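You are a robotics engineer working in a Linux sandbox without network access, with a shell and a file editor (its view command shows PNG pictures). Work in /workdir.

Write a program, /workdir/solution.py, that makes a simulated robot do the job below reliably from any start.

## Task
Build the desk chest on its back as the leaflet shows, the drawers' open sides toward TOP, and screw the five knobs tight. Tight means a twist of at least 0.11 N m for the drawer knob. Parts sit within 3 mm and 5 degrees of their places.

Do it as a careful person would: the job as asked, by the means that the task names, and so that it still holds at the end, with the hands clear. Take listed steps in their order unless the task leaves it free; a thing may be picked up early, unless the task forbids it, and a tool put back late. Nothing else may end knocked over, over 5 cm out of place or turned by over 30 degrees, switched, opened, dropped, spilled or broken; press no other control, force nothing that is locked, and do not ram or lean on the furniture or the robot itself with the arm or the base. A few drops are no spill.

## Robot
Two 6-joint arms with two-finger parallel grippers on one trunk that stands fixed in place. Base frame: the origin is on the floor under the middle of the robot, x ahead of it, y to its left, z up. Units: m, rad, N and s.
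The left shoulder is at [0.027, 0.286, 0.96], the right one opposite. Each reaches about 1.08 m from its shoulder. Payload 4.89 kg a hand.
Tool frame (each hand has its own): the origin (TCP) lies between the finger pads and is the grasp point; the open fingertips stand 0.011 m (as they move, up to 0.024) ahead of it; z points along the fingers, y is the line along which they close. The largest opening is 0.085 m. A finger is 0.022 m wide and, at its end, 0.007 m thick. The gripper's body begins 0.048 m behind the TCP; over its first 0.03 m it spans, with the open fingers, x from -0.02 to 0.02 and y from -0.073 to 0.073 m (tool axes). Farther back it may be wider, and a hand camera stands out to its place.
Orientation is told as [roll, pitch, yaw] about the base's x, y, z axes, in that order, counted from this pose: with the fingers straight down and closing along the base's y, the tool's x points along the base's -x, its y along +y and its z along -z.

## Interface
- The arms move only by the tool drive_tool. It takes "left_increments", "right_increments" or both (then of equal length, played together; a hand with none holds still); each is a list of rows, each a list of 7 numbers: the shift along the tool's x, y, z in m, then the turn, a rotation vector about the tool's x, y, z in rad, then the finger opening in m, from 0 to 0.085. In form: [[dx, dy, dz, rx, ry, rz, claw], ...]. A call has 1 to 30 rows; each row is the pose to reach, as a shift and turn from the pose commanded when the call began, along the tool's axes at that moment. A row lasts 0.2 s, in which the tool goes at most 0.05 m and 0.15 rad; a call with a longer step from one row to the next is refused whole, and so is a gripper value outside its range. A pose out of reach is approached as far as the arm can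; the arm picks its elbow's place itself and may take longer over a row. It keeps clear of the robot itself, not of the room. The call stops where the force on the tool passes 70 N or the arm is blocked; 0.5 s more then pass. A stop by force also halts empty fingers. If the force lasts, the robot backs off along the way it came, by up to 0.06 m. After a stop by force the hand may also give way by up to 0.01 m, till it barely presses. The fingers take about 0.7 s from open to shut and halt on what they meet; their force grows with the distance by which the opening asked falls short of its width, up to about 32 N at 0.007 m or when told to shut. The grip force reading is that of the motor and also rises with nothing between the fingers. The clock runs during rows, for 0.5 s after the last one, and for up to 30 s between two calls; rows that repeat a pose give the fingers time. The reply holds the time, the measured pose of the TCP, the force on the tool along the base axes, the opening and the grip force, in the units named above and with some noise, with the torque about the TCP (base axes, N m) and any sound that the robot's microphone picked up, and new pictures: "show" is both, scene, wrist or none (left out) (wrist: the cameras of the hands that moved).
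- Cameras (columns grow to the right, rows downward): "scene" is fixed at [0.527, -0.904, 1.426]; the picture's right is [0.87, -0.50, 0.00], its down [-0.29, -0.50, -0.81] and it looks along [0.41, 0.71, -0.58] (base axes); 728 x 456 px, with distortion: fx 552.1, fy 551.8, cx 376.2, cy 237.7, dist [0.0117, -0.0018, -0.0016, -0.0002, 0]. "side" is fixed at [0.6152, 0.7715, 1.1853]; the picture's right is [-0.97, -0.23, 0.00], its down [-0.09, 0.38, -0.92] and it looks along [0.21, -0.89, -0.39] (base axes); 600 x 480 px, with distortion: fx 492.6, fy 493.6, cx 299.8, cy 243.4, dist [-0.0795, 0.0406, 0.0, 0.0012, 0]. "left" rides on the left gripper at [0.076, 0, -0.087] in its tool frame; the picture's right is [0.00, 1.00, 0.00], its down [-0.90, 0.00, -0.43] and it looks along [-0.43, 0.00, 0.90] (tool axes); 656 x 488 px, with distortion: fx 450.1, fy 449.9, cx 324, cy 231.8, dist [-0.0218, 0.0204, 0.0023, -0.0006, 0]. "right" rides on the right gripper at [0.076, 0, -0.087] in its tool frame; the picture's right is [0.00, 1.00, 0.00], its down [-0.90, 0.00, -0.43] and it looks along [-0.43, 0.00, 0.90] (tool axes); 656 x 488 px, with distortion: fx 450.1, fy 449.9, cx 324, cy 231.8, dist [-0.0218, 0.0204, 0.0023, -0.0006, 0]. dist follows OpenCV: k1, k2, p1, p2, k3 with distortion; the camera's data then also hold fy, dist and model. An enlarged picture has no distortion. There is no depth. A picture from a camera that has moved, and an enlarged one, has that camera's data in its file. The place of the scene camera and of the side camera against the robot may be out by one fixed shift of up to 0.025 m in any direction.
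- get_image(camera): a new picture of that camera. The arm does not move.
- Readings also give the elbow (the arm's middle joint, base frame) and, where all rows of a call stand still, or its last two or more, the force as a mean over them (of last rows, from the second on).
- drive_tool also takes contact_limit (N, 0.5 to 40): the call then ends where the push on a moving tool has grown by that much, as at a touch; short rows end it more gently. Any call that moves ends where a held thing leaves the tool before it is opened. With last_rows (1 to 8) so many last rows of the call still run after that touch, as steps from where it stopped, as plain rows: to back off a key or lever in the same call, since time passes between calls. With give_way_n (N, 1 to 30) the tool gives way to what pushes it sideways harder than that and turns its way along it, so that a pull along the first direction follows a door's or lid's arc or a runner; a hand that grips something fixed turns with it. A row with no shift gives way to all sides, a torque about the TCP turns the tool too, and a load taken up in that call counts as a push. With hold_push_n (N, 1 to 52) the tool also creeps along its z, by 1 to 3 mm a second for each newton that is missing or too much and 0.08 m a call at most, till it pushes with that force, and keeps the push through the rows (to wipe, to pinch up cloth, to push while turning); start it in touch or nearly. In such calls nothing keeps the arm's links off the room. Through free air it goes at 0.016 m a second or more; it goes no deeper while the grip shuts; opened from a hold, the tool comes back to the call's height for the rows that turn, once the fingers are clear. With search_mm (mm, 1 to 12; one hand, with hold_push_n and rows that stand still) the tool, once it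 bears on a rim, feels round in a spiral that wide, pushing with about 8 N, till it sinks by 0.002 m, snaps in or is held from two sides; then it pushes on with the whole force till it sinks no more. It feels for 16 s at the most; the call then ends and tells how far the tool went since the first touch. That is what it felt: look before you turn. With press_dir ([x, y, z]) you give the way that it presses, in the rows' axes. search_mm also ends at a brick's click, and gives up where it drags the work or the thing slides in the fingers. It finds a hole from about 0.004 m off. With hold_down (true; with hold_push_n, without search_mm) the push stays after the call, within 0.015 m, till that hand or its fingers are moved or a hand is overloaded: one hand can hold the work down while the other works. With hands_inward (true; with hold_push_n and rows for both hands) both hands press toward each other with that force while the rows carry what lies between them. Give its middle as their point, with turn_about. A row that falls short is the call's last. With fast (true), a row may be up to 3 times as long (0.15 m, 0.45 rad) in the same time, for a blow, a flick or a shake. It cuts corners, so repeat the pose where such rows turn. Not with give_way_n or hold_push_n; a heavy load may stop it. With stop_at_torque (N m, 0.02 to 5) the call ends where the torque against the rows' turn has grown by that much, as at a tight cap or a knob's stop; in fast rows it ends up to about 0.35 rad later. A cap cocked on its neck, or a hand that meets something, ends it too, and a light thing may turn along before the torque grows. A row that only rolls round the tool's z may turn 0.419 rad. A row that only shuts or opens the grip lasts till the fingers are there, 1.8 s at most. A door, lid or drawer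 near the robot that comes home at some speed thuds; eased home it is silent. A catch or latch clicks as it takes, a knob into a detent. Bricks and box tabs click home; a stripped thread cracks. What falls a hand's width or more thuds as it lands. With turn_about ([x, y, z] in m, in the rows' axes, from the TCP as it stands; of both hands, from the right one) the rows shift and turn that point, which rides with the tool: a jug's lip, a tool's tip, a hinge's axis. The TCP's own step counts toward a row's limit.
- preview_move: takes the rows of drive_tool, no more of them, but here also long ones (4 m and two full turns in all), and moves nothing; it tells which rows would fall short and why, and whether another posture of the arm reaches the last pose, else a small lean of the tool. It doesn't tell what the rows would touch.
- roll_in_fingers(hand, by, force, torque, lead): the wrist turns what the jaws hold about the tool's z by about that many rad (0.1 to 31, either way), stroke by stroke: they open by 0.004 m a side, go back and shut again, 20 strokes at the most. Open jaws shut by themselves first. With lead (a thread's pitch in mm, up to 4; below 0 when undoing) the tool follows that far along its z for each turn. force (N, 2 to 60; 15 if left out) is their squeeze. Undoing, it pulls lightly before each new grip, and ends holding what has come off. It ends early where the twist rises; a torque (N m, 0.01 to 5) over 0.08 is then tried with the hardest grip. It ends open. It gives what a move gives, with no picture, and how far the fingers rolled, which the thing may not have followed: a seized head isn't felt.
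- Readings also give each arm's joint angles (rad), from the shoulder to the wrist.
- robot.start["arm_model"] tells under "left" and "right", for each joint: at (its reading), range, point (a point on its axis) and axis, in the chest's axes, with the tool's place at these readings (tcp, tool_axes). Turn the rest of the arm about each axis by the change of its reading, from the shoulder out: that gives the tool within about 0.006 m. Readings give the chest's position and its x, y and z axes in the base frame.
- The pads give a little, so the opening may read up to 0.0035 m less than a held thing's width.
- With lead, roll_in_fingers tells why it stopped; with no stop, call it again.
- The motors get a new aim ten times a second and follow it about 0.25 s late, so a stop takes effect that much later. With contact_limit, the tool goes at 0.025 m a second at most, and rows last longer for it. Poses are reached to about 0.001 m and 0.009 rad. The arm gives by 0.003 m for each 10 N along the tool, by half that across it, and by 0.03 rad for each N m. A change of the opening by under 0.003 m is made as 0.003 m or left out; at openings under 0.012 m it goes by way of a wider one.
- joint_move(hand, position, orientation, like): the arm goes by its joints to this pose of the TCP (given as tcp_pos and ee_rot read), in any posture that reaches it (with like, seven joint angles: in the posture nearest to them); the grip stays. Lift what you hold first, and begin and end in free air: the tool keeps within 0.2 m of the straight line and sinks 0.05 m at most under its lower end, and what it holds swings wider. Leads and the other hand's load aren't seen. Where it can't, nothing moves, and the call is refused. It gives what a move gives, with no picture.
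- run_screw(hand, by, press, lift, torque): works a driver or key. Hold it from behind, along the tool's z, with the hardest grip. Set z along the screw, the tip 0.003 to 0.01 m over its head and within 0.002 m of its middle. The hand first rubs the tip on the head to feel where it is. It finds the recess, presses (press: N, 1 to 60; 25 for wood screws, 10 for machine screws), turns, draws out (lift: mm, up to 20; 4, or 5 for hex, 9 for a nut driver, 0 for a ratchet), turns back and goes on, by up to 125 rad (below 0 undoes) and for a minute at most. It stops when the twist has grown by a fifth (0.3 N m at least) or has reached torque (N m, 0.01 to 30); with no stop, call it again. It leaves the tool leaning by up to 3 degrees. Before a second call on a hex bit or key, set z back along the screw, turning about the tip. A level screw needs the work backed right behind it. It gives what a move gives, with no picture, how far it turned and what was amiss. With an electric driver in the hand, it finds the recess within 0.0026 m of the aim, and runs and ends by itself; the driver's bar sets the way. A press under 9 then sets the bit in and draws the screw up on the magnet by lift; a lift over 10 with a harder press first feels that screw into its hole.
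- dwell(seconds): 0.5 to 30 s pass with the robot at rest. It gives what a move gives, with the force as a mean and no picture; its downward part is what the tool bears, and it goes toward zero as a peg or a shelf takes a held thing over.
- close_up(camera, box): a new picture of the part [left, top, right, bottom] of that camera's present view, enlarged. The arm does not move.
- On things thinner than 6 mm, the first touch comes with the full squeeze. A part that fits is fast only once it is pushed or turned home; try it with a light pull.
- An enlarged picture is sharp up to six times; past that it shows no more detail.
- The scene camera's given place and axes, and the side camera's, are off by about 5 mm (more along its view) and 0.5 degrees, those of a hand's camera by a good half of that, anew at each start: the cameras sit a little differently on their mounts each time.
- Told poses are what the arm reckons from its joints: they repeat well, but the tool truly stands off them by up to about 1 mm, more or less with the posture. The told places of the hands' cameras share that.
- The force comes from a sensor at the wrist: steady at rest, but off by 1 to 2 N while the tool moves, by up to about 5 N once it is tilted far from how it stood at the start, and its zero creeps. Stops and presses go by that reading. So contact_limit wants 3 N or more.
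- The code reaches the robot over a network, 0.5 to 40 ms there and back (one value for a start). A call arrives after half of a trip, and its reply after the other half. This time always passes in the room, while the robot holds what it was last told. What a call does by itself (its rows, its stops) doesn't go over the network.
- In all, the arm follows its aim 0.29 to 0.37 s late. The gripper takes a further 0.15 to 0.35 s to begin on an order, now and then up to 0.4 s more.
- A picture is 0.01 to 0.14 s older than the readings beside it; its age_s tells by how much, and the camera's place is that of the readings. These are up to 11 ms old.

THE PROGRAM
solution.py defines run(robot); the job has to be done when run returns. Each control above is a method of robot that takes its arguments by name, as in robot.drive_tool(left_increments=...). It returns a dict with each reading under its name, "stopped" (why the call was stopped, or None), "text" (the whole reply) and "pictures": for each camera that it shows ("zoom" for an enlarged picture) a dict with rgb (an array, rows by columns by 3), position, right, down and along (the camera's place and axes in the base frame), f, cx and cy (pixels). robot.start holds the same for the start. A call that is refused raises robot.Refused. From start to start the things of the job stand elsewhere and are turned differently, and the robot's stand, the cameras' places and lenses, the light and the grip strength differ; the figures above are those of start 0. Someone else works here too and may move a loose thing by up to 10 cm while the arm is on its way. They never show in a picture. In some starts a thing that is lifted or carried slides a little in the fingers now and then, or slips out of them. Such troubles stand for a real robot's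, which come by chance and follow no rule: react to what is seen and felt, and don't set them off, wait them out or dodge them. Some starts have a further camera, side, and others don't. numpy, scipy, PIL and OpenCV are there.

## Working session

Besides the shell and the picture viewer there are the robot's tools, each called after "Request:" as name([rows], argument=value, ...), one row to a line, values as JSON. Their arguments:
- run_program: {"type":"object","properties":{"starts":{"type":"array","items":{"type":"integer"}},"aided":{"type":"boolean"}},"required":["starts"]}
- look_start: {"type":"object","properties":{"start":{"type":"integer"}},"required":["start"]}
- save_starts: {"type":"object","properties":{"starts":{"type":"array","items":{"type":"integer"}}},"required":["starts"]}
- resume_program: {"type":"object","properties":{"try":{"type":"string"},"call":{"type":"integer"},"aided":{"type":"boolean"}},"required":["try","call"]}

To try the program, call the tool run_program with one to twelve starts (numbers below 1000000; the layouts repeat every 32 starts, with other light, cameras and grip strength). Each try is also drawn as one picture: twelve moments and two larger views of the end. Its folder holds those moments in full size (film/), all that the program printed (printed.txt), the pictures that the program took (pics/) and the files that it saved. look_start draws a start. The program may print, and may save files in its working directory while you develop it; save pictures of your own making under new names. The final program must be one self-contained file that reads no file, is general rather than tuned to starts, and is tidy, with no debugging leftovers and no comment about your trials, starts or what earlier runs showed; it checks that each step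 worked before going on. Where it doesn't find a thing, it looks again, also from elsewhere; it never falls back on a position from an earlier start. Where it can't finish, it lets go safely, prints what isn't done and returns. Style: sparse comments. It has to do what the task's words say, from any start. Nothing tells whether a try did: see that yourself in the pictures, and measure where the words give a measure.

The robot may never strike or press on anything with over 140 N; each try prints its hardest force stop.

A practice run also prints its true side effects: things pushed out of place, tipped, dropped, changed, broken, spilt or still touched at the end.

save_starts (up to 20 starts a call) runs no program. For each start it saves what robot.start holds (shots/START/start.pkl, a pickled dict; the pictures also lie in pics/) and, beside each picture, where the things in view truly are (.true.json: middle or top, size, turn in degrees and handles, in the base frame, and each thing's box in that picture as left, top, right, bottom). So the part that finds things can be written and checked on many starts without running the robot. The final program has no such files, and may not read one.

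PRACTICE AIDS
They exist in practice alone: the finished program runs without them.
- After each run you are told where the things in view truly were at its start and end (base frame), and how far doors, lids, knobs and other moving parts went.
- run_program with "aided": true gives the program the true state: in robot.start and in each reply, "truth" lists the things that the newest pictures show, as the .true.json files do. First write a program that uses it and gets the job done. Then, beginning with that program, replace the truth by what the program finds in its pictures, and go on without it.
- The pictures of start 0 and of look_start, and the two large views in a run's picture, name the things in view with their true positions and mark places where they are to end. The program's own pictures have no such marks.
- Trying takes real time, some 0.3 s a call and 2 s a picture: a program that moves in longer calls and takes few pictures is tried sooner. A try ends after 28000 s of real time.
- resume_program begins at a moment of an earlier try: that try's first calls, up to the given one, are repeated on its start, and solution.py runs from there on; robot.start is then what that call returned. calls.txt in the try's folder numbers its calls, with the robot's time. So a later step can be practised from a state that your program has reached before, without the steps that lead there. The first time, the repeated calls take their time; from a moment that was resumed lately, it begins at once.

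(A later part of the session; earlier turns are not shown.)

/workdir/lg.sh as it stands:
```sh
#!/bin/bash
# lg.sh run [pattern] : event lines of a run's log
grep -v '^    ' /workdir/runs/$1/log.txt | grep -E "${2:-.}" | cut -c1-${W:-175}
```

```bash
cd /workdir; W=150 ./lg.sh 051_start128 | sed -n '/FORCED DROP wide/,$p' | head -50; echo; W=150 ./lg.sh 051_start128 'PLAN|LANE|TROUBLE|END' | tail -24
```

```text
FORCED DROP wide drawer 5 14 T[ 0.0619 -0.2634  0.1535][-0.    0.   -1.56]
TROUBLE a wide drawer slipped out of the fingers
 search 183_rev_r wide drawer [ 0.062 -0.263  0.03 ] [0.75, 0.75, 0.75] T[ 0.1309 -0.2558  0.0241][-1.54  0.39 -0.4 ] truth[0 0 1] y-29.0 t90 2s
 search 187_close_r wide drawer [ 0.131 -0.256  0.024] [0.76, 0.76, 0.76] T[ 0.1311 -0.2559  0.0236][-1.54  0.39 -0.4 ] truth[0 0 1] y-29.0 t90 1s
 check 183_rev_r wide drawer ok s0.75 vis0.55 d[-0.2 -0.5 -0.1][-3  1 -2] truth[0 0 1] y-29.0 t90
 check 183_rev_r wide drawer LOST s0.34 vis0.59 d[-0.  0.  0.][0 0 0] truth[  2 -10   0] y-163.0 t0
 check 183_rev_r small drawer ok s0.69 vis0.38 d[ 0.2  0.2 -1. ][ -2 -10  -3] truth[1 0 1] y157.0 t0
 check 183_rev_r knob ok s0.66 vis0.43 d[ 0.1 -0.3  0.1][    0     0 -1809] truth[0 0 0] y155.0 t0
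 check 183_rev_r knob ok s0.63 vis0.31 d[-0.3  1.  -1. ][   0    0 2614] truth[-197  286   -2] y155.0 t0
 check 183_rev_r knob ok s0.64 vis0.41 d[-0.1 -0.6 -0.5][    0     0 -2307] truth[-111  236   -2] y155.0 t0
 search 183_rev_r wide drawer [ 0.062 -0.263  0.03 ] [0.73, 0.73, 0.72] T[ 0.063  -0.3489  0.0419][-0.    0.   -2.84] truth[ 0 -1  1] y-163.0 t0 2s
 search 191_close_r wide drawer [ 0.063 -0.349  0.042] [0.74, 0.74, 0.74] T[ 0.0629 -0.3489  0.0415][-0.    0.01 -2.84] truth[ 0 -1  1] y-163.0 t0 1s
ADVANCE call 570 open 8
 check 193_study_r wide drawer ok s0.73 vis0.72 d[-0.6 -0.3 -0.1][ 4 -5  4] truth[1 0 1] y-29.0 t90
PLAN wide drawer T[ 0.1303 -0.2556  0.0245][-1.54  0.39 -0.39]  11.36 r w10 tip[22  0 38] tilt0.66 -> T[ 0.05  -0.24   0.055][ 1.76  0.73 -1.76]
 LANE 37 T[ 0.128  -0.2556  0.0245][-1.54  0.39 -0.39] T[-0.232  -0.2556  0.0245][-1.55  0.34 -0.35] 1s
 check 195_study_r knob ok s0.66 vis0.60 d[ 0.4 -0.1  0.2][   0    0 1903] truth[ 0  0 -1] y155.0 t0
PLAN knob T[-0.1151 -0.2111  0.0118][-0.   -0.   -0.73] aside 4.26 r w23 tip[ 0  0 -5] tilt0.00 -> T[-0.1    -0.48    0.0115][0. 0. 0.]
 last look d[-0.1  0.  -0. ][0 0 0]
FORCED DROP knob 13 26 T[-0.2056 -0.3842  0.0368][-0.   -0.   -0.01]
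TROUBLE a knob slipped out of the fingers
 search 203_rev_r knob [-0.206 -0.384  0.03 ] [0.68, 0.43, 0.19] T[-0.2049 -0.3817  0.0119][ 0.   -0.    0.46] truth[ 0  0 -1] y153.0 t0 5s
 search 207_close_r knob [-0.205 -0.382  0.012] [0.62, 0.43, 0.26] T[-0.2048 -0.3818  0.0106][ 0.   -0.    0.86] truth[0 0 0] y153.0 t0 1s
 check 203_rev_r small drawer ok s0.74 vis0.45 d[-0.3 -0.5 -0. ][5 5 3] truth[0 0 1] y157.0 t0
 check 203_rev_r knob ok s0.67 vis0.61 d[0.1 0.1 1.2][   0    0 -748] truth[ 0  0 -1] y153.0 t0
 check 203_rev_r knob ok s0.65 vis0.44 d[ 0.5  0.2 -1.1][  0   0 963] truth[-201   65    0] y153.0 t0
ADVANCE call 610 open 8
 check 209_study_r wide drawer ok s0.74 vis0.72 d[ 0.2  0.2 -0.1][ 0  2 -3] truth[0 0 1] y-29.0 t90
PLAN wide drawer T[ 0.1304 -0.2558  0.0243][-1.54  0.39 -0.4 ]  11.36 r w10 tip[22  0 38] tilt0.66 -> T[ 0.05  -0.24   0.055][ 1.76  0.73 -1.76]
 LANE 37 T[ 0.128  -0.2558  0.0243][-1.54  0.39 -0.4 ] T[-0.232  -0.2358  0.0243][-1.55  0.3  -0.3 ] 1s
 check 214_sur_r wide drawer ok s0.73 vis0.48 d[ 0.1 -0.4  0.3][ 1 -2  1] truth[ 0 -1  1] y-163.0 t0
 check 214_sur_r small drawer ok s0.68 vis0.29 d[-0.   0.3  0.4][2 3 1] truth[0 0 1] y157.0 t0
 check 214_sur_r knob ok s0.58 vis0.23 d[ 0.1 -0.2  1.4][   0    0 2300] truth[  -5 -282   -2] y153.0 t0
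 check 214_sur_r knob ok s0.58 vis0.25 d[-0.8 -0.6  2.2][  0   0 421] truth[   1 -391   -4] y153.0 t0
 check 214_sur_r knob ok s0.70 vis0.36 d[ 0.3 -0.2 -0.2][    0     0 -2112] truth[-1  0  0] y153.0 t0
 check 214_sur_r knob ok s0.65 vis0.29 d[-0.1 -0.8 -2.2][   0    0 2294] truth[-287  115    1] y153.0 t0
 check 214_sur_r knob ok s0.68 vis0.42 d[-0.6  0.  -0.3][   0    0 2878] truth[-201   66    0] y153.0 t0
SURVEY lost: ['wide drawer']
 search 221_rev_r wide drawer [ 0.13  -0.256  0.03 ] [0.75, 0.75, 0.75] T[ 0.129  -0.2549  0.024 ][-1.54  0.39 -0.4 ] truth[0 0 1] y-29.0 t90 3s
 search 225_close_r wide drawer [ 0.129 -0.255  0.024] [0.76, 0.76, 0.76] T[ 0.1289 -0.2548  0.024 ][-1.54  0.4  -0.4 ] truth[0 0 1] y-29.0 t90 1s
 check 221_rev_r wide drawer ok s0.75 vis0.59 d[ 0.1  0.  -0.1][-1  0 -3] truth[0 0 1] y-29.0 t90
 check 221_rev_r wide drawer ok s0.72 vis0.56 d[-0.2  0.7 -0.1][ 3  4 -2] truth[0 0 1] y-163.0 t0
 check 221_rev_r knob ok s0.61 vis0.22 d[0.4 0.5 1.1][    0     0 -1951] truth[-287  116    0] y153.0 t0
 check 221_rev_r knob ok s0.64 vis0.33 d[-0.2  0.8  0. ][  0   0 -90] truth[-201   66    0] y153.0 t0
ADVANCE call 650 open 8
 check 227_study_r wide drawer ok s0.74 vis0.73 d[-0.3 -0.3  0.2][ 8 -4  1] truth[0 0 1] y-29.0 t90
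PLAN wide drawer T[ 0.1289 -0.2546  0.0243][-1.53  0.39 -0.4 ]  11.36 r w10 tip[22  0 38] tilt0.66 -> T[ 0.05  -0.24   0.055][ 1.76  0.73 -1.76]
 LANE 37 T[ 0.128  -0.2546  0.0243][-1.53  0.39 -0.4 ] T[-0.232  -0.2346  0.0243][-1.55  0.3  -0.31] 1s
 check 232_sur_r wide drawer ok s0.72 vis0.48 d[ 0.3 -0.7  0.5][-4 -3  3] truth[ 0 -1  0] y-163.0 t0
 check 232_sur_r small drawer ok s0.68 vis0.29 d[-0.   0.3 -0.5][ 1  3 -3] truth[0 0 1] y157.0 t0

 LANE 58 T[ 0.178  -0.0241  0.0242][-1.22  1.2  -1.18] T[-0.232  -0.2341  0.0242][-1.22  1.2  -1.18] 1s
TROUBLE there is no way to get at the drawer 1
PLAN wide drawer T[ 0.1751 -0.0247  0.0241][-1.23  1.2  -1.19]  NONE
 LANE 58 T[ 0.178  -0.0247  0.0241][-1.23  1.2  -1.19] T[-0.232  -0.2347  0.0241][-1.23  1.2  -1.19] 1s
TROUBLE there is no way to get at the drawer 1
PLAN wide drawer T[ 0.1749 -0.024   0.0243][-1.22  1.2  -1.18]  NONE
 LANE 58 T[ 0.178  -0.024   0.0243][-1.22  1.2  -1.18] T[-0.232  -0.234   0.0243][-1.22  1.2  -1.18] 1s
TROUBLE there is no way to get at the drawer 1
PLAN wide drawer T[ 0.1749 -0.024   0.0246][-1.22  1.2  -1.19]  NONE
 LANE 58 T[ 0.178  -0.024   0.0246][-1.22  1.2  -1.19] T[-0.232  -0.234   0.0246][-1.22  1.2  -1.19] 1s
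TROUBLE there is no way to get at the drawer 1
PLAN wide drawer T[ 0.1746 -0.0242  0.0246][-1.22  1.2  -1.19]  NONE
 LANE 58 T[ 0.178  -0.0242  0.0246][-1.22  1.2  -1.19] T[-0.232  -0.2342  0.0246][-1.22  1.2  -1.19] 1s
TROUBLE there is no way to get at the drawer 1
PLAN wide drawer T[ 0.1746 -0.0242  0.0246][-1.22  1.2  -1.19]  NONE
 LANE 58 T[ 0.178  -0.0242  0.0246][-1.22  1.2  -1.19] T[-0.232  -0.2342  0.0246][-1.22  1.2  -1.19] 1s
TROUBLE there is no way to get at the drawer 1
PLAN wide drawer T[ 0.1752 -0.0245  0.0243][-1.22  1.2  -1.19]  NONE
 LANE 58 T[ 0.178  -0.0245  0.0243][-1.22  1.2  -1.19] T[-0.232  -0.2345  0.0243][-1.22  1.2  -1.19] 1s
TROUBLE there is no way to get at the drawer 1
PLAN wide drawer T[ 0.175  -0.0244  0.024 ][-1.22  1.2  -1.18]  NONE
 LANE 58 T[ 0.178  -0.0244  0.024 ][-1.22  1.2  -1.18] T[-0.232  -0.2344  0.024 ][-1.22  1.2  -1.18] 1s
TROUBLE there is no way to get at the drawer 1
END ['drawer 1', 'knob 1', 'knob 2', 'knob 3', 'knob 4', 'knob 5']
```

```bash
cd /workdir; W=130 ./lg.sh 051_start128 'ADV|PLAN|LANE|TROUBLE|FORCED' | sed -n '46,100p' | grep -v ADV | head -40; awk '/ADVANCE call 610/{f=1} f&&/^    /{print; n++} n>22{exit}' runs/051_start128/log.txt | cut -c1-210
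```

```text
PLAN wide drawer T[ 0.1289 -0.2546  0.0243][-1.53  0.39 -0.4 ]  11.36 r w10 tip[22  0 38] tilt0.66 -> T[ 0.05  -0.24   0.055][ 1.7
 LANE 37 T[ 0.128  -0.2546  0.0243][-1.53  0.39 -0.4 ] T[-0.232  -0.2346  0.0243][-1.55  0.3  -0.31] 1s
PLAN wide drawer T[ 0.1279 -0.2535  0.0241][-1.53  0.38 -0.4 ]  11.37 r w10 tip[22  0 38] tilt0.66 -> T[ 0.05  -0.24   0.055][ 1.7
 LANE 37 T[ 0.128  -0.2535  0.0241][-1.53  0.38 -0.4 ] T[-0.232  -0.2335  0.0241][-1.55  0.29 -0.3 ] 1s
PLAN wide drawer T[ 0.1267 -0.2528  0.0238][-1.53  0.38 -0.4 ]  11.37 r w10 tip[22  0 38] tilt0.66 -> T[ 0.05  -0.24   0.055][ 1.7
 LANE 37 T[ 0.128  -0.2528  0.0238][-1.53  0.38 -0.4 ] T[-0.232  -0.2328  0.0238][-1.55  0.29 -0.3 ] 1s
PLAN wide drawer T[ 0.1252 -0.2518  0.0237][-1.53  0.38 -0.39]  11.37 r w10 tip[22  0 38] tilt0.66 -> T[ 0.05  -0.24   0.055][ 1.7
 LANE 37 T[ 0.128  -0.2518  0.0237][-1.53  0.38 -0.39] T[-0.232  -0.2318  0.0237][-1.55  0.28 -0.3 ] 1s
PLAN wide drawer T[ 0.1236 -0.2511  0.0243][-1.54  0.38 -0.39]  11.37 r w10 tip[22  0 38] tilt0.66 -> T[ 0.05  -0.24   0.055][ 1.7
 LANE 37 T[ 0.128  -0.2511  0.0243][-1.54  0.38 -0.39] T[-0.232  -0.2311  0.0243][-1.55  0.28 -0.29] 1s
PLAN wide drawer T[ 0.1225 -0.25    0.0238][-1.53  0.37 -0.39]  11.37 r w10 tip[22  0 38] tilt0.66 -> T[ 0.05  -0.24   0.055][ 1.7
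 LANE 36 T[ 0.118  -0.25    0.0238][-1.53  0.37 -0.39] T[-0.232  -0.23    0.0238][-1.55  0.28 -0.29] 1s
PLAN wide drawer T[-0.1603 -0.2215  0.024 ][-1.56  0.23 -0.24]  8.22 r w5 tip[-53  -5 -17] tilt0.91 -> T[-0.075  -0.24    0.0425][
PLAN wide drawer T[-0.075  -0.2399  0.0414][-0.    0.   -0.78]  3.04 r w50 tip[ 0  0 26] tilt0.40 -> drawer 2
PLAN wide drawer T[ 0.0629 -0.3489  0.0418][ 0.   -0.   -2.84]  3.21 r w50 tip[11  0 26] tilt0.65 -> drawer 1
FORCED DROP wide drawer 16 23 T[ 0.0346 -0.0147  0.1713][ 0.   -0.   -1.81]
TROUBLE a wide drawer slipped out of the fingers
PLAN wide drawer T[ 0.1743 -0.0242  0.0246][-1.23  1.2  -1.18]  NONE
 LANE 58 T[ 0.178  -0.0242  0.0246][-1.23  1.2  -1.18] T[-0.232  -0.2342  0.0246][-1.23  1.2  -1.18] 1s
PLAN small drawer T[-0.1055 -0.3593  0.0415][-0.   -0.01  2.74]  1.78 r w70 tip[ 0  0 26] tilt0.13 -> drawer 5
TROUBLE a small drawer slipped out of the fingers
PLAN wide drawer T[ 0.1745 -0.0242  0.0247][-1.22  1.21 -1.19]  NONE
 LANE 56 T[ 0.178  -0.0242  0.0247][-1.22  1.21 -1.19] T[-0.232  -0.2142  0.0247][-1.19  1.25 -1.23] 1s
PLAN small drawer T[-0.0985 -0.3206  0.0418][ 0.01 -0.    2.84]  1.78 r w70 tip[ 0  0 26] tilt0.13 -> drawer 5
FORCED DROP small drawer 4 17 T[-0.0778 -0.2409  0.0675][-0.   -0.   -2.82]
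TROUBLE a small drawer slipped out of the fingers
PLAN wide drawer T[ 0.1752 -0.024   0.0239][-1.22  1.2  -1.18]  NONE
 LANE 58 T[ 0.178  -0.024   0.0239][-1.22  1.2  -1.18] T[-0.232  -0.284   0.0239][-1.53  0.47 -0.46] 1s
PLAN small drawer T[-0.084  -0.2645  0.042 ][-0.   -0.01 -2.98]  1.75 r w70 tip[ 0  0 26] tilt0.13 -> drawer 5
PLAN wide drawer T[ 0.1749 -0.0243  0.0245][-1.22  1.2  -1.19]  NONE
 LANE 58 T[ 0.178  -0.0243  0.0245][-1.22  1.2  -1.19] T[-0.232  -0.2343  0.0245][-1.22  1.2  -1.19] 1s
TROUBLE there is no way to get at the drawer 1
PLAN wide drawer T[ 0.1745 -0.0242  0.0249][-1.23  1.21 -1.19]  NONE
 LANE 58 T[ 0.178  -0.0242  0.0249][-1.23  1.21 -1.19] T[-0.232  -0.2342  0.0249][-1.23  1.21 -1.19] 1s
TROUBLE there is no way to get at the drawer 1
PLAN wide drawer T[ 0.1748 -0.0241  0.0242][-1.22  1.2  -1.18]  NONE
 LANE 58 T[ 0.178  -0.0241  0.0242][-1.22  1.2  -1.18] T[-0.232  -0.2341  0.0242][-1.22  1.2  -1.18] 1s
TROUBLE there is no way to get at the drawer 1
PLAN wide drawer T[ 0.1751 -0.0247  0.0241][-1.23  1.2  -1.19]  NONE
    611 r t1064 22 T[ 0.0648 -0.183   0.1738][-0.15 -0.36 -0.82] e [ 0.1  0.2  0.5  1.9 -1.3  0.7] F [-0.2  0.   0.3] M [-0.   -0.02 -0.01] b-0.01 g 0.0853 m0.041 
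    613 r t1068 12 T[ 0.0618 -0.2667  0.1902][ 0.02 -0.18  0.16] e [-0.3  0.3  0.2  1.3 -3.  -1.1] F [-0.4  0.8  0.3] M [-0.1  -0.05 -0.02] b-0.00 g 0.0853 m0.042 
    615 r t1072 9 T[ 0.1259 -0.2603  0.0976][ 0.2  -0.48  0.79] e [ 0.3  0.3  0.6  2.7 -3.8  0.9] F [-0.7  1.9  0.5] M [-0.25 -0.07 -0.14] b-0.02 g 0.0745 m0.036 
    616 r t1075 11 T[ 0.1255 -0.2606  0.0548][ 0.2  -0.48  0.79] e [-0.1 -0.1 -0.2  2.7 -3.8 -1.1] F [-0.2  2.3  0.2] M [-0.28 -0.05 -0.14] b-0.04 g 0.0745 m0.039 
    617 r t1076 3 T[ 0.1256 -0.2605  0.0953][ 0.2  -0.48  0.79] e [-0.   0.1  0.4  2.7 -3.8 -0. ] F [-0.6  1.6  0. ] M [-0.18 -0.09 -0.14] b-0.03 g 0.0745 m0.036 
    618 r t1080 17 T[-0.1505 -0.0719  0.3832][-0.03  0.17  0.3 ] e [ 0.1 -0.   0.2 -1.6  1.3  0.9] F [0.5 0.8 0.9] M [-0.11  0.06  0.02] b0.01 g 0.0853 m0.032 
    620 r t1083 8 T[-0.0502 -0.221   0.3604][ 0.01 -0.03  0.5 ] e [ 0.1  0.2 -0.3  0.6 -3.6  2.5] F [-0.1  0.3  1. ] M [-0.05 -0.01  0.  ] b0.00 g 0.0853 m0.040 
    622 r t1086 9 T[-0.094  -0.42    0.3833][-0.    0.17 -0.  ] e [-0.1  0.   0.3 -1.2 -0.  -1.1] F [-0.5  0.7  0.8] M [-0.1  -0.09  0.02] b0.00 g 0.0853 m0.015 
    624 r t1088 6 T[-0.022  -0.3758  0.361 ][-0.01 -0.02 -0.3 ] e [-0.2  0.4  0.4 -1.5  2.8  0.5] F [-0.7  0.3  0.5] M [-0.03 -0.11 -0.02] b-0.01 g 0.0853 m0.018 
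    626 r t1090 9 T[-0.0993 -0.1661  0.3676][ 0.01  0.03 -0.7 ] e [ 0.3 -0.1 -0.  -0.3  3.5  1.6] F [0.  0.4 0.5] M [-0.06 -0.03 -0.  ] b-0.02 g 0.0853 m0.059 
    628 r t1098 10 T[ 0.012  -0.264   0.2733][ 0.   -0.12  0.07] e [ 0.2 -0.5  0.3 -1.4  3.8  0.9] F [-0.6  1.3  1.1] M [-0.19 -0.06 -0.03] b0.01 g 0.0853 m0.050 
    630 r t1101 8 T[ 0.0042 -0.1891  0.2605][-0.05 -0.22 -0.48] e [-0.   0.3  0.5  2.4 -0.9  0.6] F [-0.8  0.3  0.4] M [-0.04 -0.11 -0.01] b-0.01 g 0.0853 m0.070 
    632 r t1102 5 T[ 0.0242 -0.1599  0.2603][-0.08 -0.22 -0.73] e [-0.5  0.3  0.3  4.9 -1.1 -1. ] F [-0.4  0.5  0.8] M [-0.04 -0.04 -0.01] b0.01 g 0.0853 m0.036 
    634 r t1105 10 T[-0.0232 -0.2658  0.2527][ 0.01 -0.28  0.07] e [-0.   0.1  0.2 -3.  -1.3  0. ] F [-0.2  1.3 -0.2] M [-0.17 -0.03 -0.07] b0.01 g 0.0853 m0.131 
    636 r t1108 8 T[ 0.0333 -0.3247  0.2729][ 0.04 -0.12  0.61] e [-0.  -0.2 -0.2 -0.1 -1.9 -4.1] F [0.1 0.8 0.2] M [-0.13  0.02 -0.02] b0.01 g 0.0853 m0.027 
    638 r t1110 6 T[ 0.0378 -0.3647  0.2603][ 0.1  -0.21  0.86] e [-0.2 -0.3  0.4 -1.8 -0.1  1.7] F [0.1 1.  0.1] M [-0.12  0.02 -0.01] b-0.02 g 0.0853 m0.034 
    640 r t1111 5 T[ 0.0365 -0.3913  0.2449][ 0.15 -0.3   0.96] e [-0.1 -0.   0.3 -4.5 -0.8 -1.1] F [-0.8  1.6  0.6] M [-0.23 -0.09 -0.08] b-0.01 g 0.0853 m0.045 
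    642 r t1117 11 T[ 0.0673 -0.2589  0.1777][ 0.   -0.13  0.07] e [-0.2  0.1 -0.1 -1.2 -0.1 -0.1] F [-0.3  0.4  0.8] M [-0.05 -0.04 -0.  ] b-0.01 g 0.0853 m0.026 
    644 r t1120 10 T[ 0.0725 -0.2032  0.1711][-0.08 -0.22 -0.73] e [ 0.4  0.4  0.2 -0.8  1.3  4.7] F [-0.5  0.   0.9] M [ 0.02 -0.07  0.01] b-0.02 g 0.0853 m0.022 
    646 r t1124 14 T[ 0.0565 -0.3066  0.2198][ 0.04 -0.12  0.61] e [-0.1 -0.4 -0.1  2.5  1.2 -5.6] F [-1.   0.9  0. ] M [-0.12 -0.13 -0.04] b0.01 g 0.0853 m0.021 
    648 r t1126 7 T[ 0.077  -0.3296  0.1626][ 0.16 -0.3   0.96] e [-0.3  0.1  0.1 -1.2 -3.  -0.1] F [-0.8  1.   1. ] M [-0.17 -0.08 -0.06] b-0.00 g 0.0853 m0.035 
    650 l t1131 1 T[-0.3709  0.5487  0.2991][-0.34 -0.64 -0.93] e [-0.3 -0.3  0.4 -0.8  0.1  0.6] F [-0.3  0.1 -0.2] M [-0.04 -0.09  0.05] b-0.04 g 0.0847 m0.415 
    651 r t1135 18 T[ 0.0632 -0.1828  0.1732][-0.15 -0.35 -0.82] e [-0.1 -0.2  0.   4.  -0.7  0.3] F [-0.5 -0.8  0.7] M [ 0.14 -0.05  0.04] b-0.00 g 0.0853 m0.042 
```

```bash
cd /workdir; W=170 ./lg.sh 051_start135 | sed -n '/FORCED DROP knob 10 13/,$p' | grep -E 'PLAN|LANE|TROUBLE|search|study|SURVEY' | head -36; grep -i -E 'floor|dropp|side eff' runs/051_start135/*.txt | head -5 | cut -c1-300; ls runs/051_start135 | grep -v -E '^[0-9]|state_'
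```

```text
TROUBLE a knob slipped out of the fingers
 search 245_rev_l knob [0.012 0.068 0.03 ] [0.74, 0.37, 0.36] T[-0.0493  0.0649  0.1061][-0.   0.   1.9] truth[0 0 0] y-97.0 t180 4s
 search 249_close_l knob [-0.049  0.065  0.106] [0.72, 0.37, 0.26] T[-0.0495  0.0649  0.1072][-0.    0.    2.34] truth[ 1  0 -1] y-97.0 t180 1s
 check 251_study_l knob ok s0.73 vis0.65 d[0.1 0.3 0.1][    0     0 -2577] truth[1 0 0] y-97.0 t180
PLAN knob T[-0.0496  0.0647  0.1059][ 0.    0.   -1.81]  11.26 r w23 tip[5 0 1] tilt1.04 -> T[-0.     -0.28    0.0115][-1.21  1.21  1.21]
 LANE 11 T[-0.052   0.0647  0.1059][ 0.    0.   -1.81] T[-0.152   0.0847  0.1059][ 0.    0.   -1.81] 0s
SURVEY lost: ['knob']
 search 264_rev_r knob [-0.152  0.085  0.03 ] [0.73, 0.46] T[-0.0514  0.0678  0.106 ][-0.    0.    0.01] truth[-1  0  0] y-99.0 t180 2s
 search 268_close_r knob [-0.051  0.068  0.106] [0.68, 0.46] T[-0.0514  0.0679  0.1058][ 0.    0.   -2.66] truth[-1  0  0] y-99.0 t180 1s
 check 270_study_r knob ok s0.74 vis0.65 d[ 0.2 -0.1 -0.1][   0    0 2463] truth[0 0 0] y-99.0 t180
PLAN knob T[-0.0516  0.0677  0.1061][ 0.    0.   -2.53]  11.20 r w23 tip[5 0 1] tilt1.04 -> T[-0.     -0.28    0.0115][-1.21  1.21  1.21]
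 LANE 12 T[-0.052   0.0677  0.1061][ 0.    0.   -2.53] T[-0.162   0.0777  0.1061][ 0.    0.   -2.53] 1s
SURVEY lost: ['knob']
 search 284_rev_r knob [-0.162  0.078  0.03 ] [0.71, 0.4] T[-0.0558  0.0689  0.1057][-0.    0.    2.27] truth[0 0 0] y-96.0 t180 1s
 search 288_close_r knob [-0.056  0.069  0.106] [0.67, 0.39] T[-0.0558  0.069   0.1052][ 0.    0.   -2.78] truth[0 0 1] y-96.0 t180 1s
 check 290_study_r knob ok s0.72 vis0.65 d[ 0.  -0.2  0.6][   0    0 -781] truth[0 0 1] y-96.0 t180
PLAN knob T[-0.0556  0.0691  0.105 ][ 0.    0.   -2.81]  13.37 r w23 tip[0 0 7] tilt0.04 -> T[ 0.05   -0.24    0.0115][ 0. -0. -0.]
 LANE 11 T[-0.052   0.0691  0.105 ][ 0.    0.   -2.81] T[-0.152   0.0891  0.105 ][ 0.    0.   -2.81] 1s
SURVEY lost: ['knob']
 search 304_rev_r knob [-0.152  0.089  0.03 ] [0.72, 0.38] T[-0.0555  0.0691  0.1057][ 0.    0.   -1.22] truth[0 0 0] y-100.0 t180 1s
 search 308_close_r knob [-0.055  0.069  0.106] [0.69, 0.42] T[-0.0558  0.0692  0.1052][ 0.    0.   -2.67] truth[0 0 1] y-100.0 t180 1s
 check 310_study_r knob ok s0.71 vis0.65 d[-0.  -0.   0.3][   0    0 1593] truth[0 0 1] y-100.0 t180
PLAN knob T[-0.0555  0.0691  0.1052][ 0.    0.   -2.89]  11.84 r w23 tip[-5  0  1] tilt0.94 -> T[-0.     -0.28    0.0115][ 1.21 -1.21  1.21]
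 LANE 11 T[-0.052   0.0691  0.1052][ 0.    0.   -2.89] T[-0.152   0.0891  0.1052][ 0.    0.   -2.89] 1s
SURVEY lost: ['knob']
 search 324_rev_r knob [-0.152  0.089  0.03 ] [] 0s
 search 331_rev_r knob [-0.12  0.1   0.03] [] 0s
 search 338_rev_r knob [-0.12 -0.1   0.03] [0.18, 0.15, 0.15] T[-0.0651 -0.1979  0.0423][ 1.67 -0.44  2.13] truth[-332  280 -771] y-132.0 t180 3s
 search 346_rev_l knob [-0.12  0.3   0.03] [] 0s
 search 353_rev_l knob [0.1  0.1  0.03] [] 1s
 search 361_rev_r knob [ 0.1  -0.1   0.03] [0.13, 0.12, 0.11] T[-0.073  -0.2024  0.0675][ 1.78 -0.28  2.27] truth[-324  284 -796] y-132.0 t180 3s
 search 369_rev_l knob [0.1  0.3  0.03] [] 0s
 search 377_rev_r knob [-0.12 -0.3   0.03] [0.3, 0.23, 0.18] T[-0.0565 -0.2016  0.028 ][-1.34 -0.79 -1.71] truth[-340  284 -757] y-132.0 t180 4s
 search 385_rev_l knob [-0.12  0.5   0.03] [] 0s
 search 393_rev_r knob [ 0.1  -0.3   0.03] [0.25, 0.17, 0.15] T[-0.0507 -0.2087  0.0283][ 0.   -0.    1.55] truth[-346  291 -757] y-132.0 t180 5s
 search 401_rev_l knob [0.1  0.5  0.03] [] 0s
runs/051_start135/log.txt: check 050_study_l floor ok s0.76 vis0.44 d[-0.2  0.3  0.5][-9  3 -2] truth[0 0 0] y-90.0 t0
runs/051_start135/log.txt:PLAN floor T[0.0107 0.3198 0.047 ][-0.01 -0.    1.57]  2.42 l w12 tip[ 0  0 17] tilt0.66 -> floor
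runs/051_start135/log.txt: check 057_home_l floor seated s0.69 vis0.52 d[-0.5 -0.4 -0.1][-3 -1  2] truth[1 0 0] y-90.0 t0
calls.txt
film
film.png
log.txt
pics
printed.txt
solution.py
```

```bash
cd /workdir; W=170 ./lg.sh 051_start133 | sed -n '/FORCED DROP small drawer 23 31/,$p' | grep -E 'PLAN|LANE|TROUBLE|search|study|SURVEY' | head -24; grep -B3 -A3 'FORCED DROP small drawer 23 31' runs/051_start133/log.txt | cut -c1-230
```

```text
TROUBLE a small drawer slipped out of the fingers
 search 142_rev_r small drawer [-0.093 -0.024  0.03 ] [0.34, 0.32, 0.32] T[-0.0676 -0.0972  0.0456][-1.21 -1.24 -1.23] truth[ 31 174  12] y-90.0 t0 3s
SURVEY lost: ['small drawer']
 search 154_rev_r small drawer [-0.093 -0.024  0.03 ] [0.33, 0.3, 0.28] T[-0.0673 -0.0969  0.0444][-1.24  1.21  1.17] truth[ 31 173  13] y-90.0 t0 2s
 search 161_rev_r small drawer [-0.12 -0.1   0.03] [0.39, 0.36, 0.35] T[-0.0542 -0.1067  0.0414][1.19 1.17 1.23] truth[ 13 188  16] y-90.0 t0 2s
 search 165_close_r small drawer [-0.054 -0.107  0.041] [0.3, 0.29, 0.16] T[-0.0436 -0.0464  0.1378][-0.15 -0.22 -2.34] truth[  7 128 -76] y-90.0 t0 1s
 search 172_rev_r small drawer [-0.12  0.1   0.03] [0.21, 0.16, 0.16] T[0.026  0.2069 0.0669][ 1.12 -1.07 -1.27] truth[ -58 -126  -10] y-90.0 t0 2s
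 search 179_rev_r small drawer [ 0.1  -0.1   0.03] [0.5, 0.47, 0.46] T[ 0.1932 -0.0582  0.0402][-0.83  1.63  1.59] truth[-230  136   17] y-90.0 t0 5s
 search 182_close_r small drawer [ 0.193 -0.058  0.04 ] [0.49, 0.48, 0.48] T[ 0.1564 -0.0523  0.0639][ 0.15 -0.55 -1.5 ] truth[-195  135   -3] y-90.0 t0 1s
 search 188_rev_r small drawer [0.1  0.1  0.03] [0.51, 0.5, 0.46] T[0.2187 0.0767 0.0412][1.04 0.62 1.34] truth[-252    3   19] y-90.0 t0 3s
 search 190_close_r small drawer [0.219 0.077 0.041] [0.52, 0.51, 0.51] T[0.2448 0.0725 0.0781][ 0.5  -0.56 -1.85] truth[-284    8  -17] y-90.0 t0 1s
 search 188_rev_r small drawer [0.1  0.1  0.03] [0.51, 0.5, 0.46] T[0.2187 0.0767 0.0412][1.04 0.62 1.34] truth[-252    3   19] y-90.0 t0 2s
 search 192_close_r small drawer [0.219 0.077 0.041] [0.44, 0.4, 0.4] T[0.2069 0.0463 0.0346][-1.35 -0.81  0.49] truth[-240   31   23] y-90.0 t0 1s
 check 194_study_r small drawer ok s0.48 vis0.07 d[0. 0. 0.][0 0 0] truth[-252    3   19] y-90.0 t0
PLAN small drawer T[0.2187 0.0767 0.0412][1.04 0.62 1.34]  NONE
 LANE NONE 0s
 check 196_study_r wide drawer ok s0.76 vis0.65 d[-0.5  0.8 -0. ][1 1 3] truth[-1  0  1] y-96.0 t0
PLAN wide drawer T[ 0.1636 -0.2418  0.0415][-0.    0.   -1.67]  7.56 r w5 tip[ 53 -20 -26] tilt0.39 -> T[ 0.1    -0.28    0.0425][-0.   -0.   -2.36]
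TROUBLE a wide drawer is no longer where it was
 search 204_rev_r wide drawer [ 0.164 -0.242  0.03 ] [0.74, 0.74, 0.74] T[ 0.1514 -0.3274  0.0415][-0.    0.   -1.66] truth[0 0 2] y-95.0 t0 2s
 search 208_close_r wide drawer [ 0.151 -0.327  0.041] [0.76, 0.75, 0.75] T[ 0.152  -0.3274  0.0424][-0.01 -0.01  1.48] truth[-1  0  1] y-95.0 t0 1s
 check 210_study_r small drawer ok s0.47 vis0.07 d[0. 0. 0.][0 0 0] truth[-252    3   19] y-90.0 t0
PLAN small drawer T[0.2187 0.0767 0.0412][1.04 0.62 1.34]  NONE
 LANE NONE 0s
    411 r t688 1 T[-0.1764 -0.1896  0.0825][-0.01  0.14  0.07] e [ 0.1 -0.  -0.1 -3.5  3.1 -0.6] F [-0.5  0.3  0.3] M [-0.07 -0.06  0.02] b0.02 g 0.0699 m0.198 
    412 r t690 4 T[-0.1766 -0.1895  0.1003][-0.01  0.14  0.07] e [-0.1  0.1 -0.3 -3.5  3.1 -0.6] F [ 0.1  0.5 -1.3] M [-0.11  0.03  0.03] b-0.01 g 0.0699 m0.195 
    413 r t697 25 T[-0.0949 -0.0232  0.2049][-0.19  0.03  2.77] e [ 0.7 -0.4 -0.2  2.8 -2.6 -0.5] F [-0.2  0.3 -0.2] M [-0.07 -0.03  0.01] b0.01 g 0.0783 m0.097  heard: thud
FORCED DROP small drawer 23 31 T[-0.0928 -0.0238  0.1645][ 0.    0.   -1.94]
    414 r t698 1 T[-0.095  -0.0232  0.2049][-0.19  0.03  2.77] e [ 0.5 -0.4 -0.2  2.8 -2.5 -0.4] F [-0.4  0.5 -0.1] M [-0.1  -0.07  0.  ] b0.02 g 0.0812 m0.097 
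    415 r t700 3 T[-0.1016 -0.021   0.2549][-0.19  0.03  2.77] e [ 0.2 -0.7  0.3  2.8 -2.5 -0.4] F [-0.1  0.6 -0.2] M [-0.12 -0.02 -0.01] b0.01 g 0.0812 m0.085 
TROUBLE a small drawer slipped out of the fingers
```

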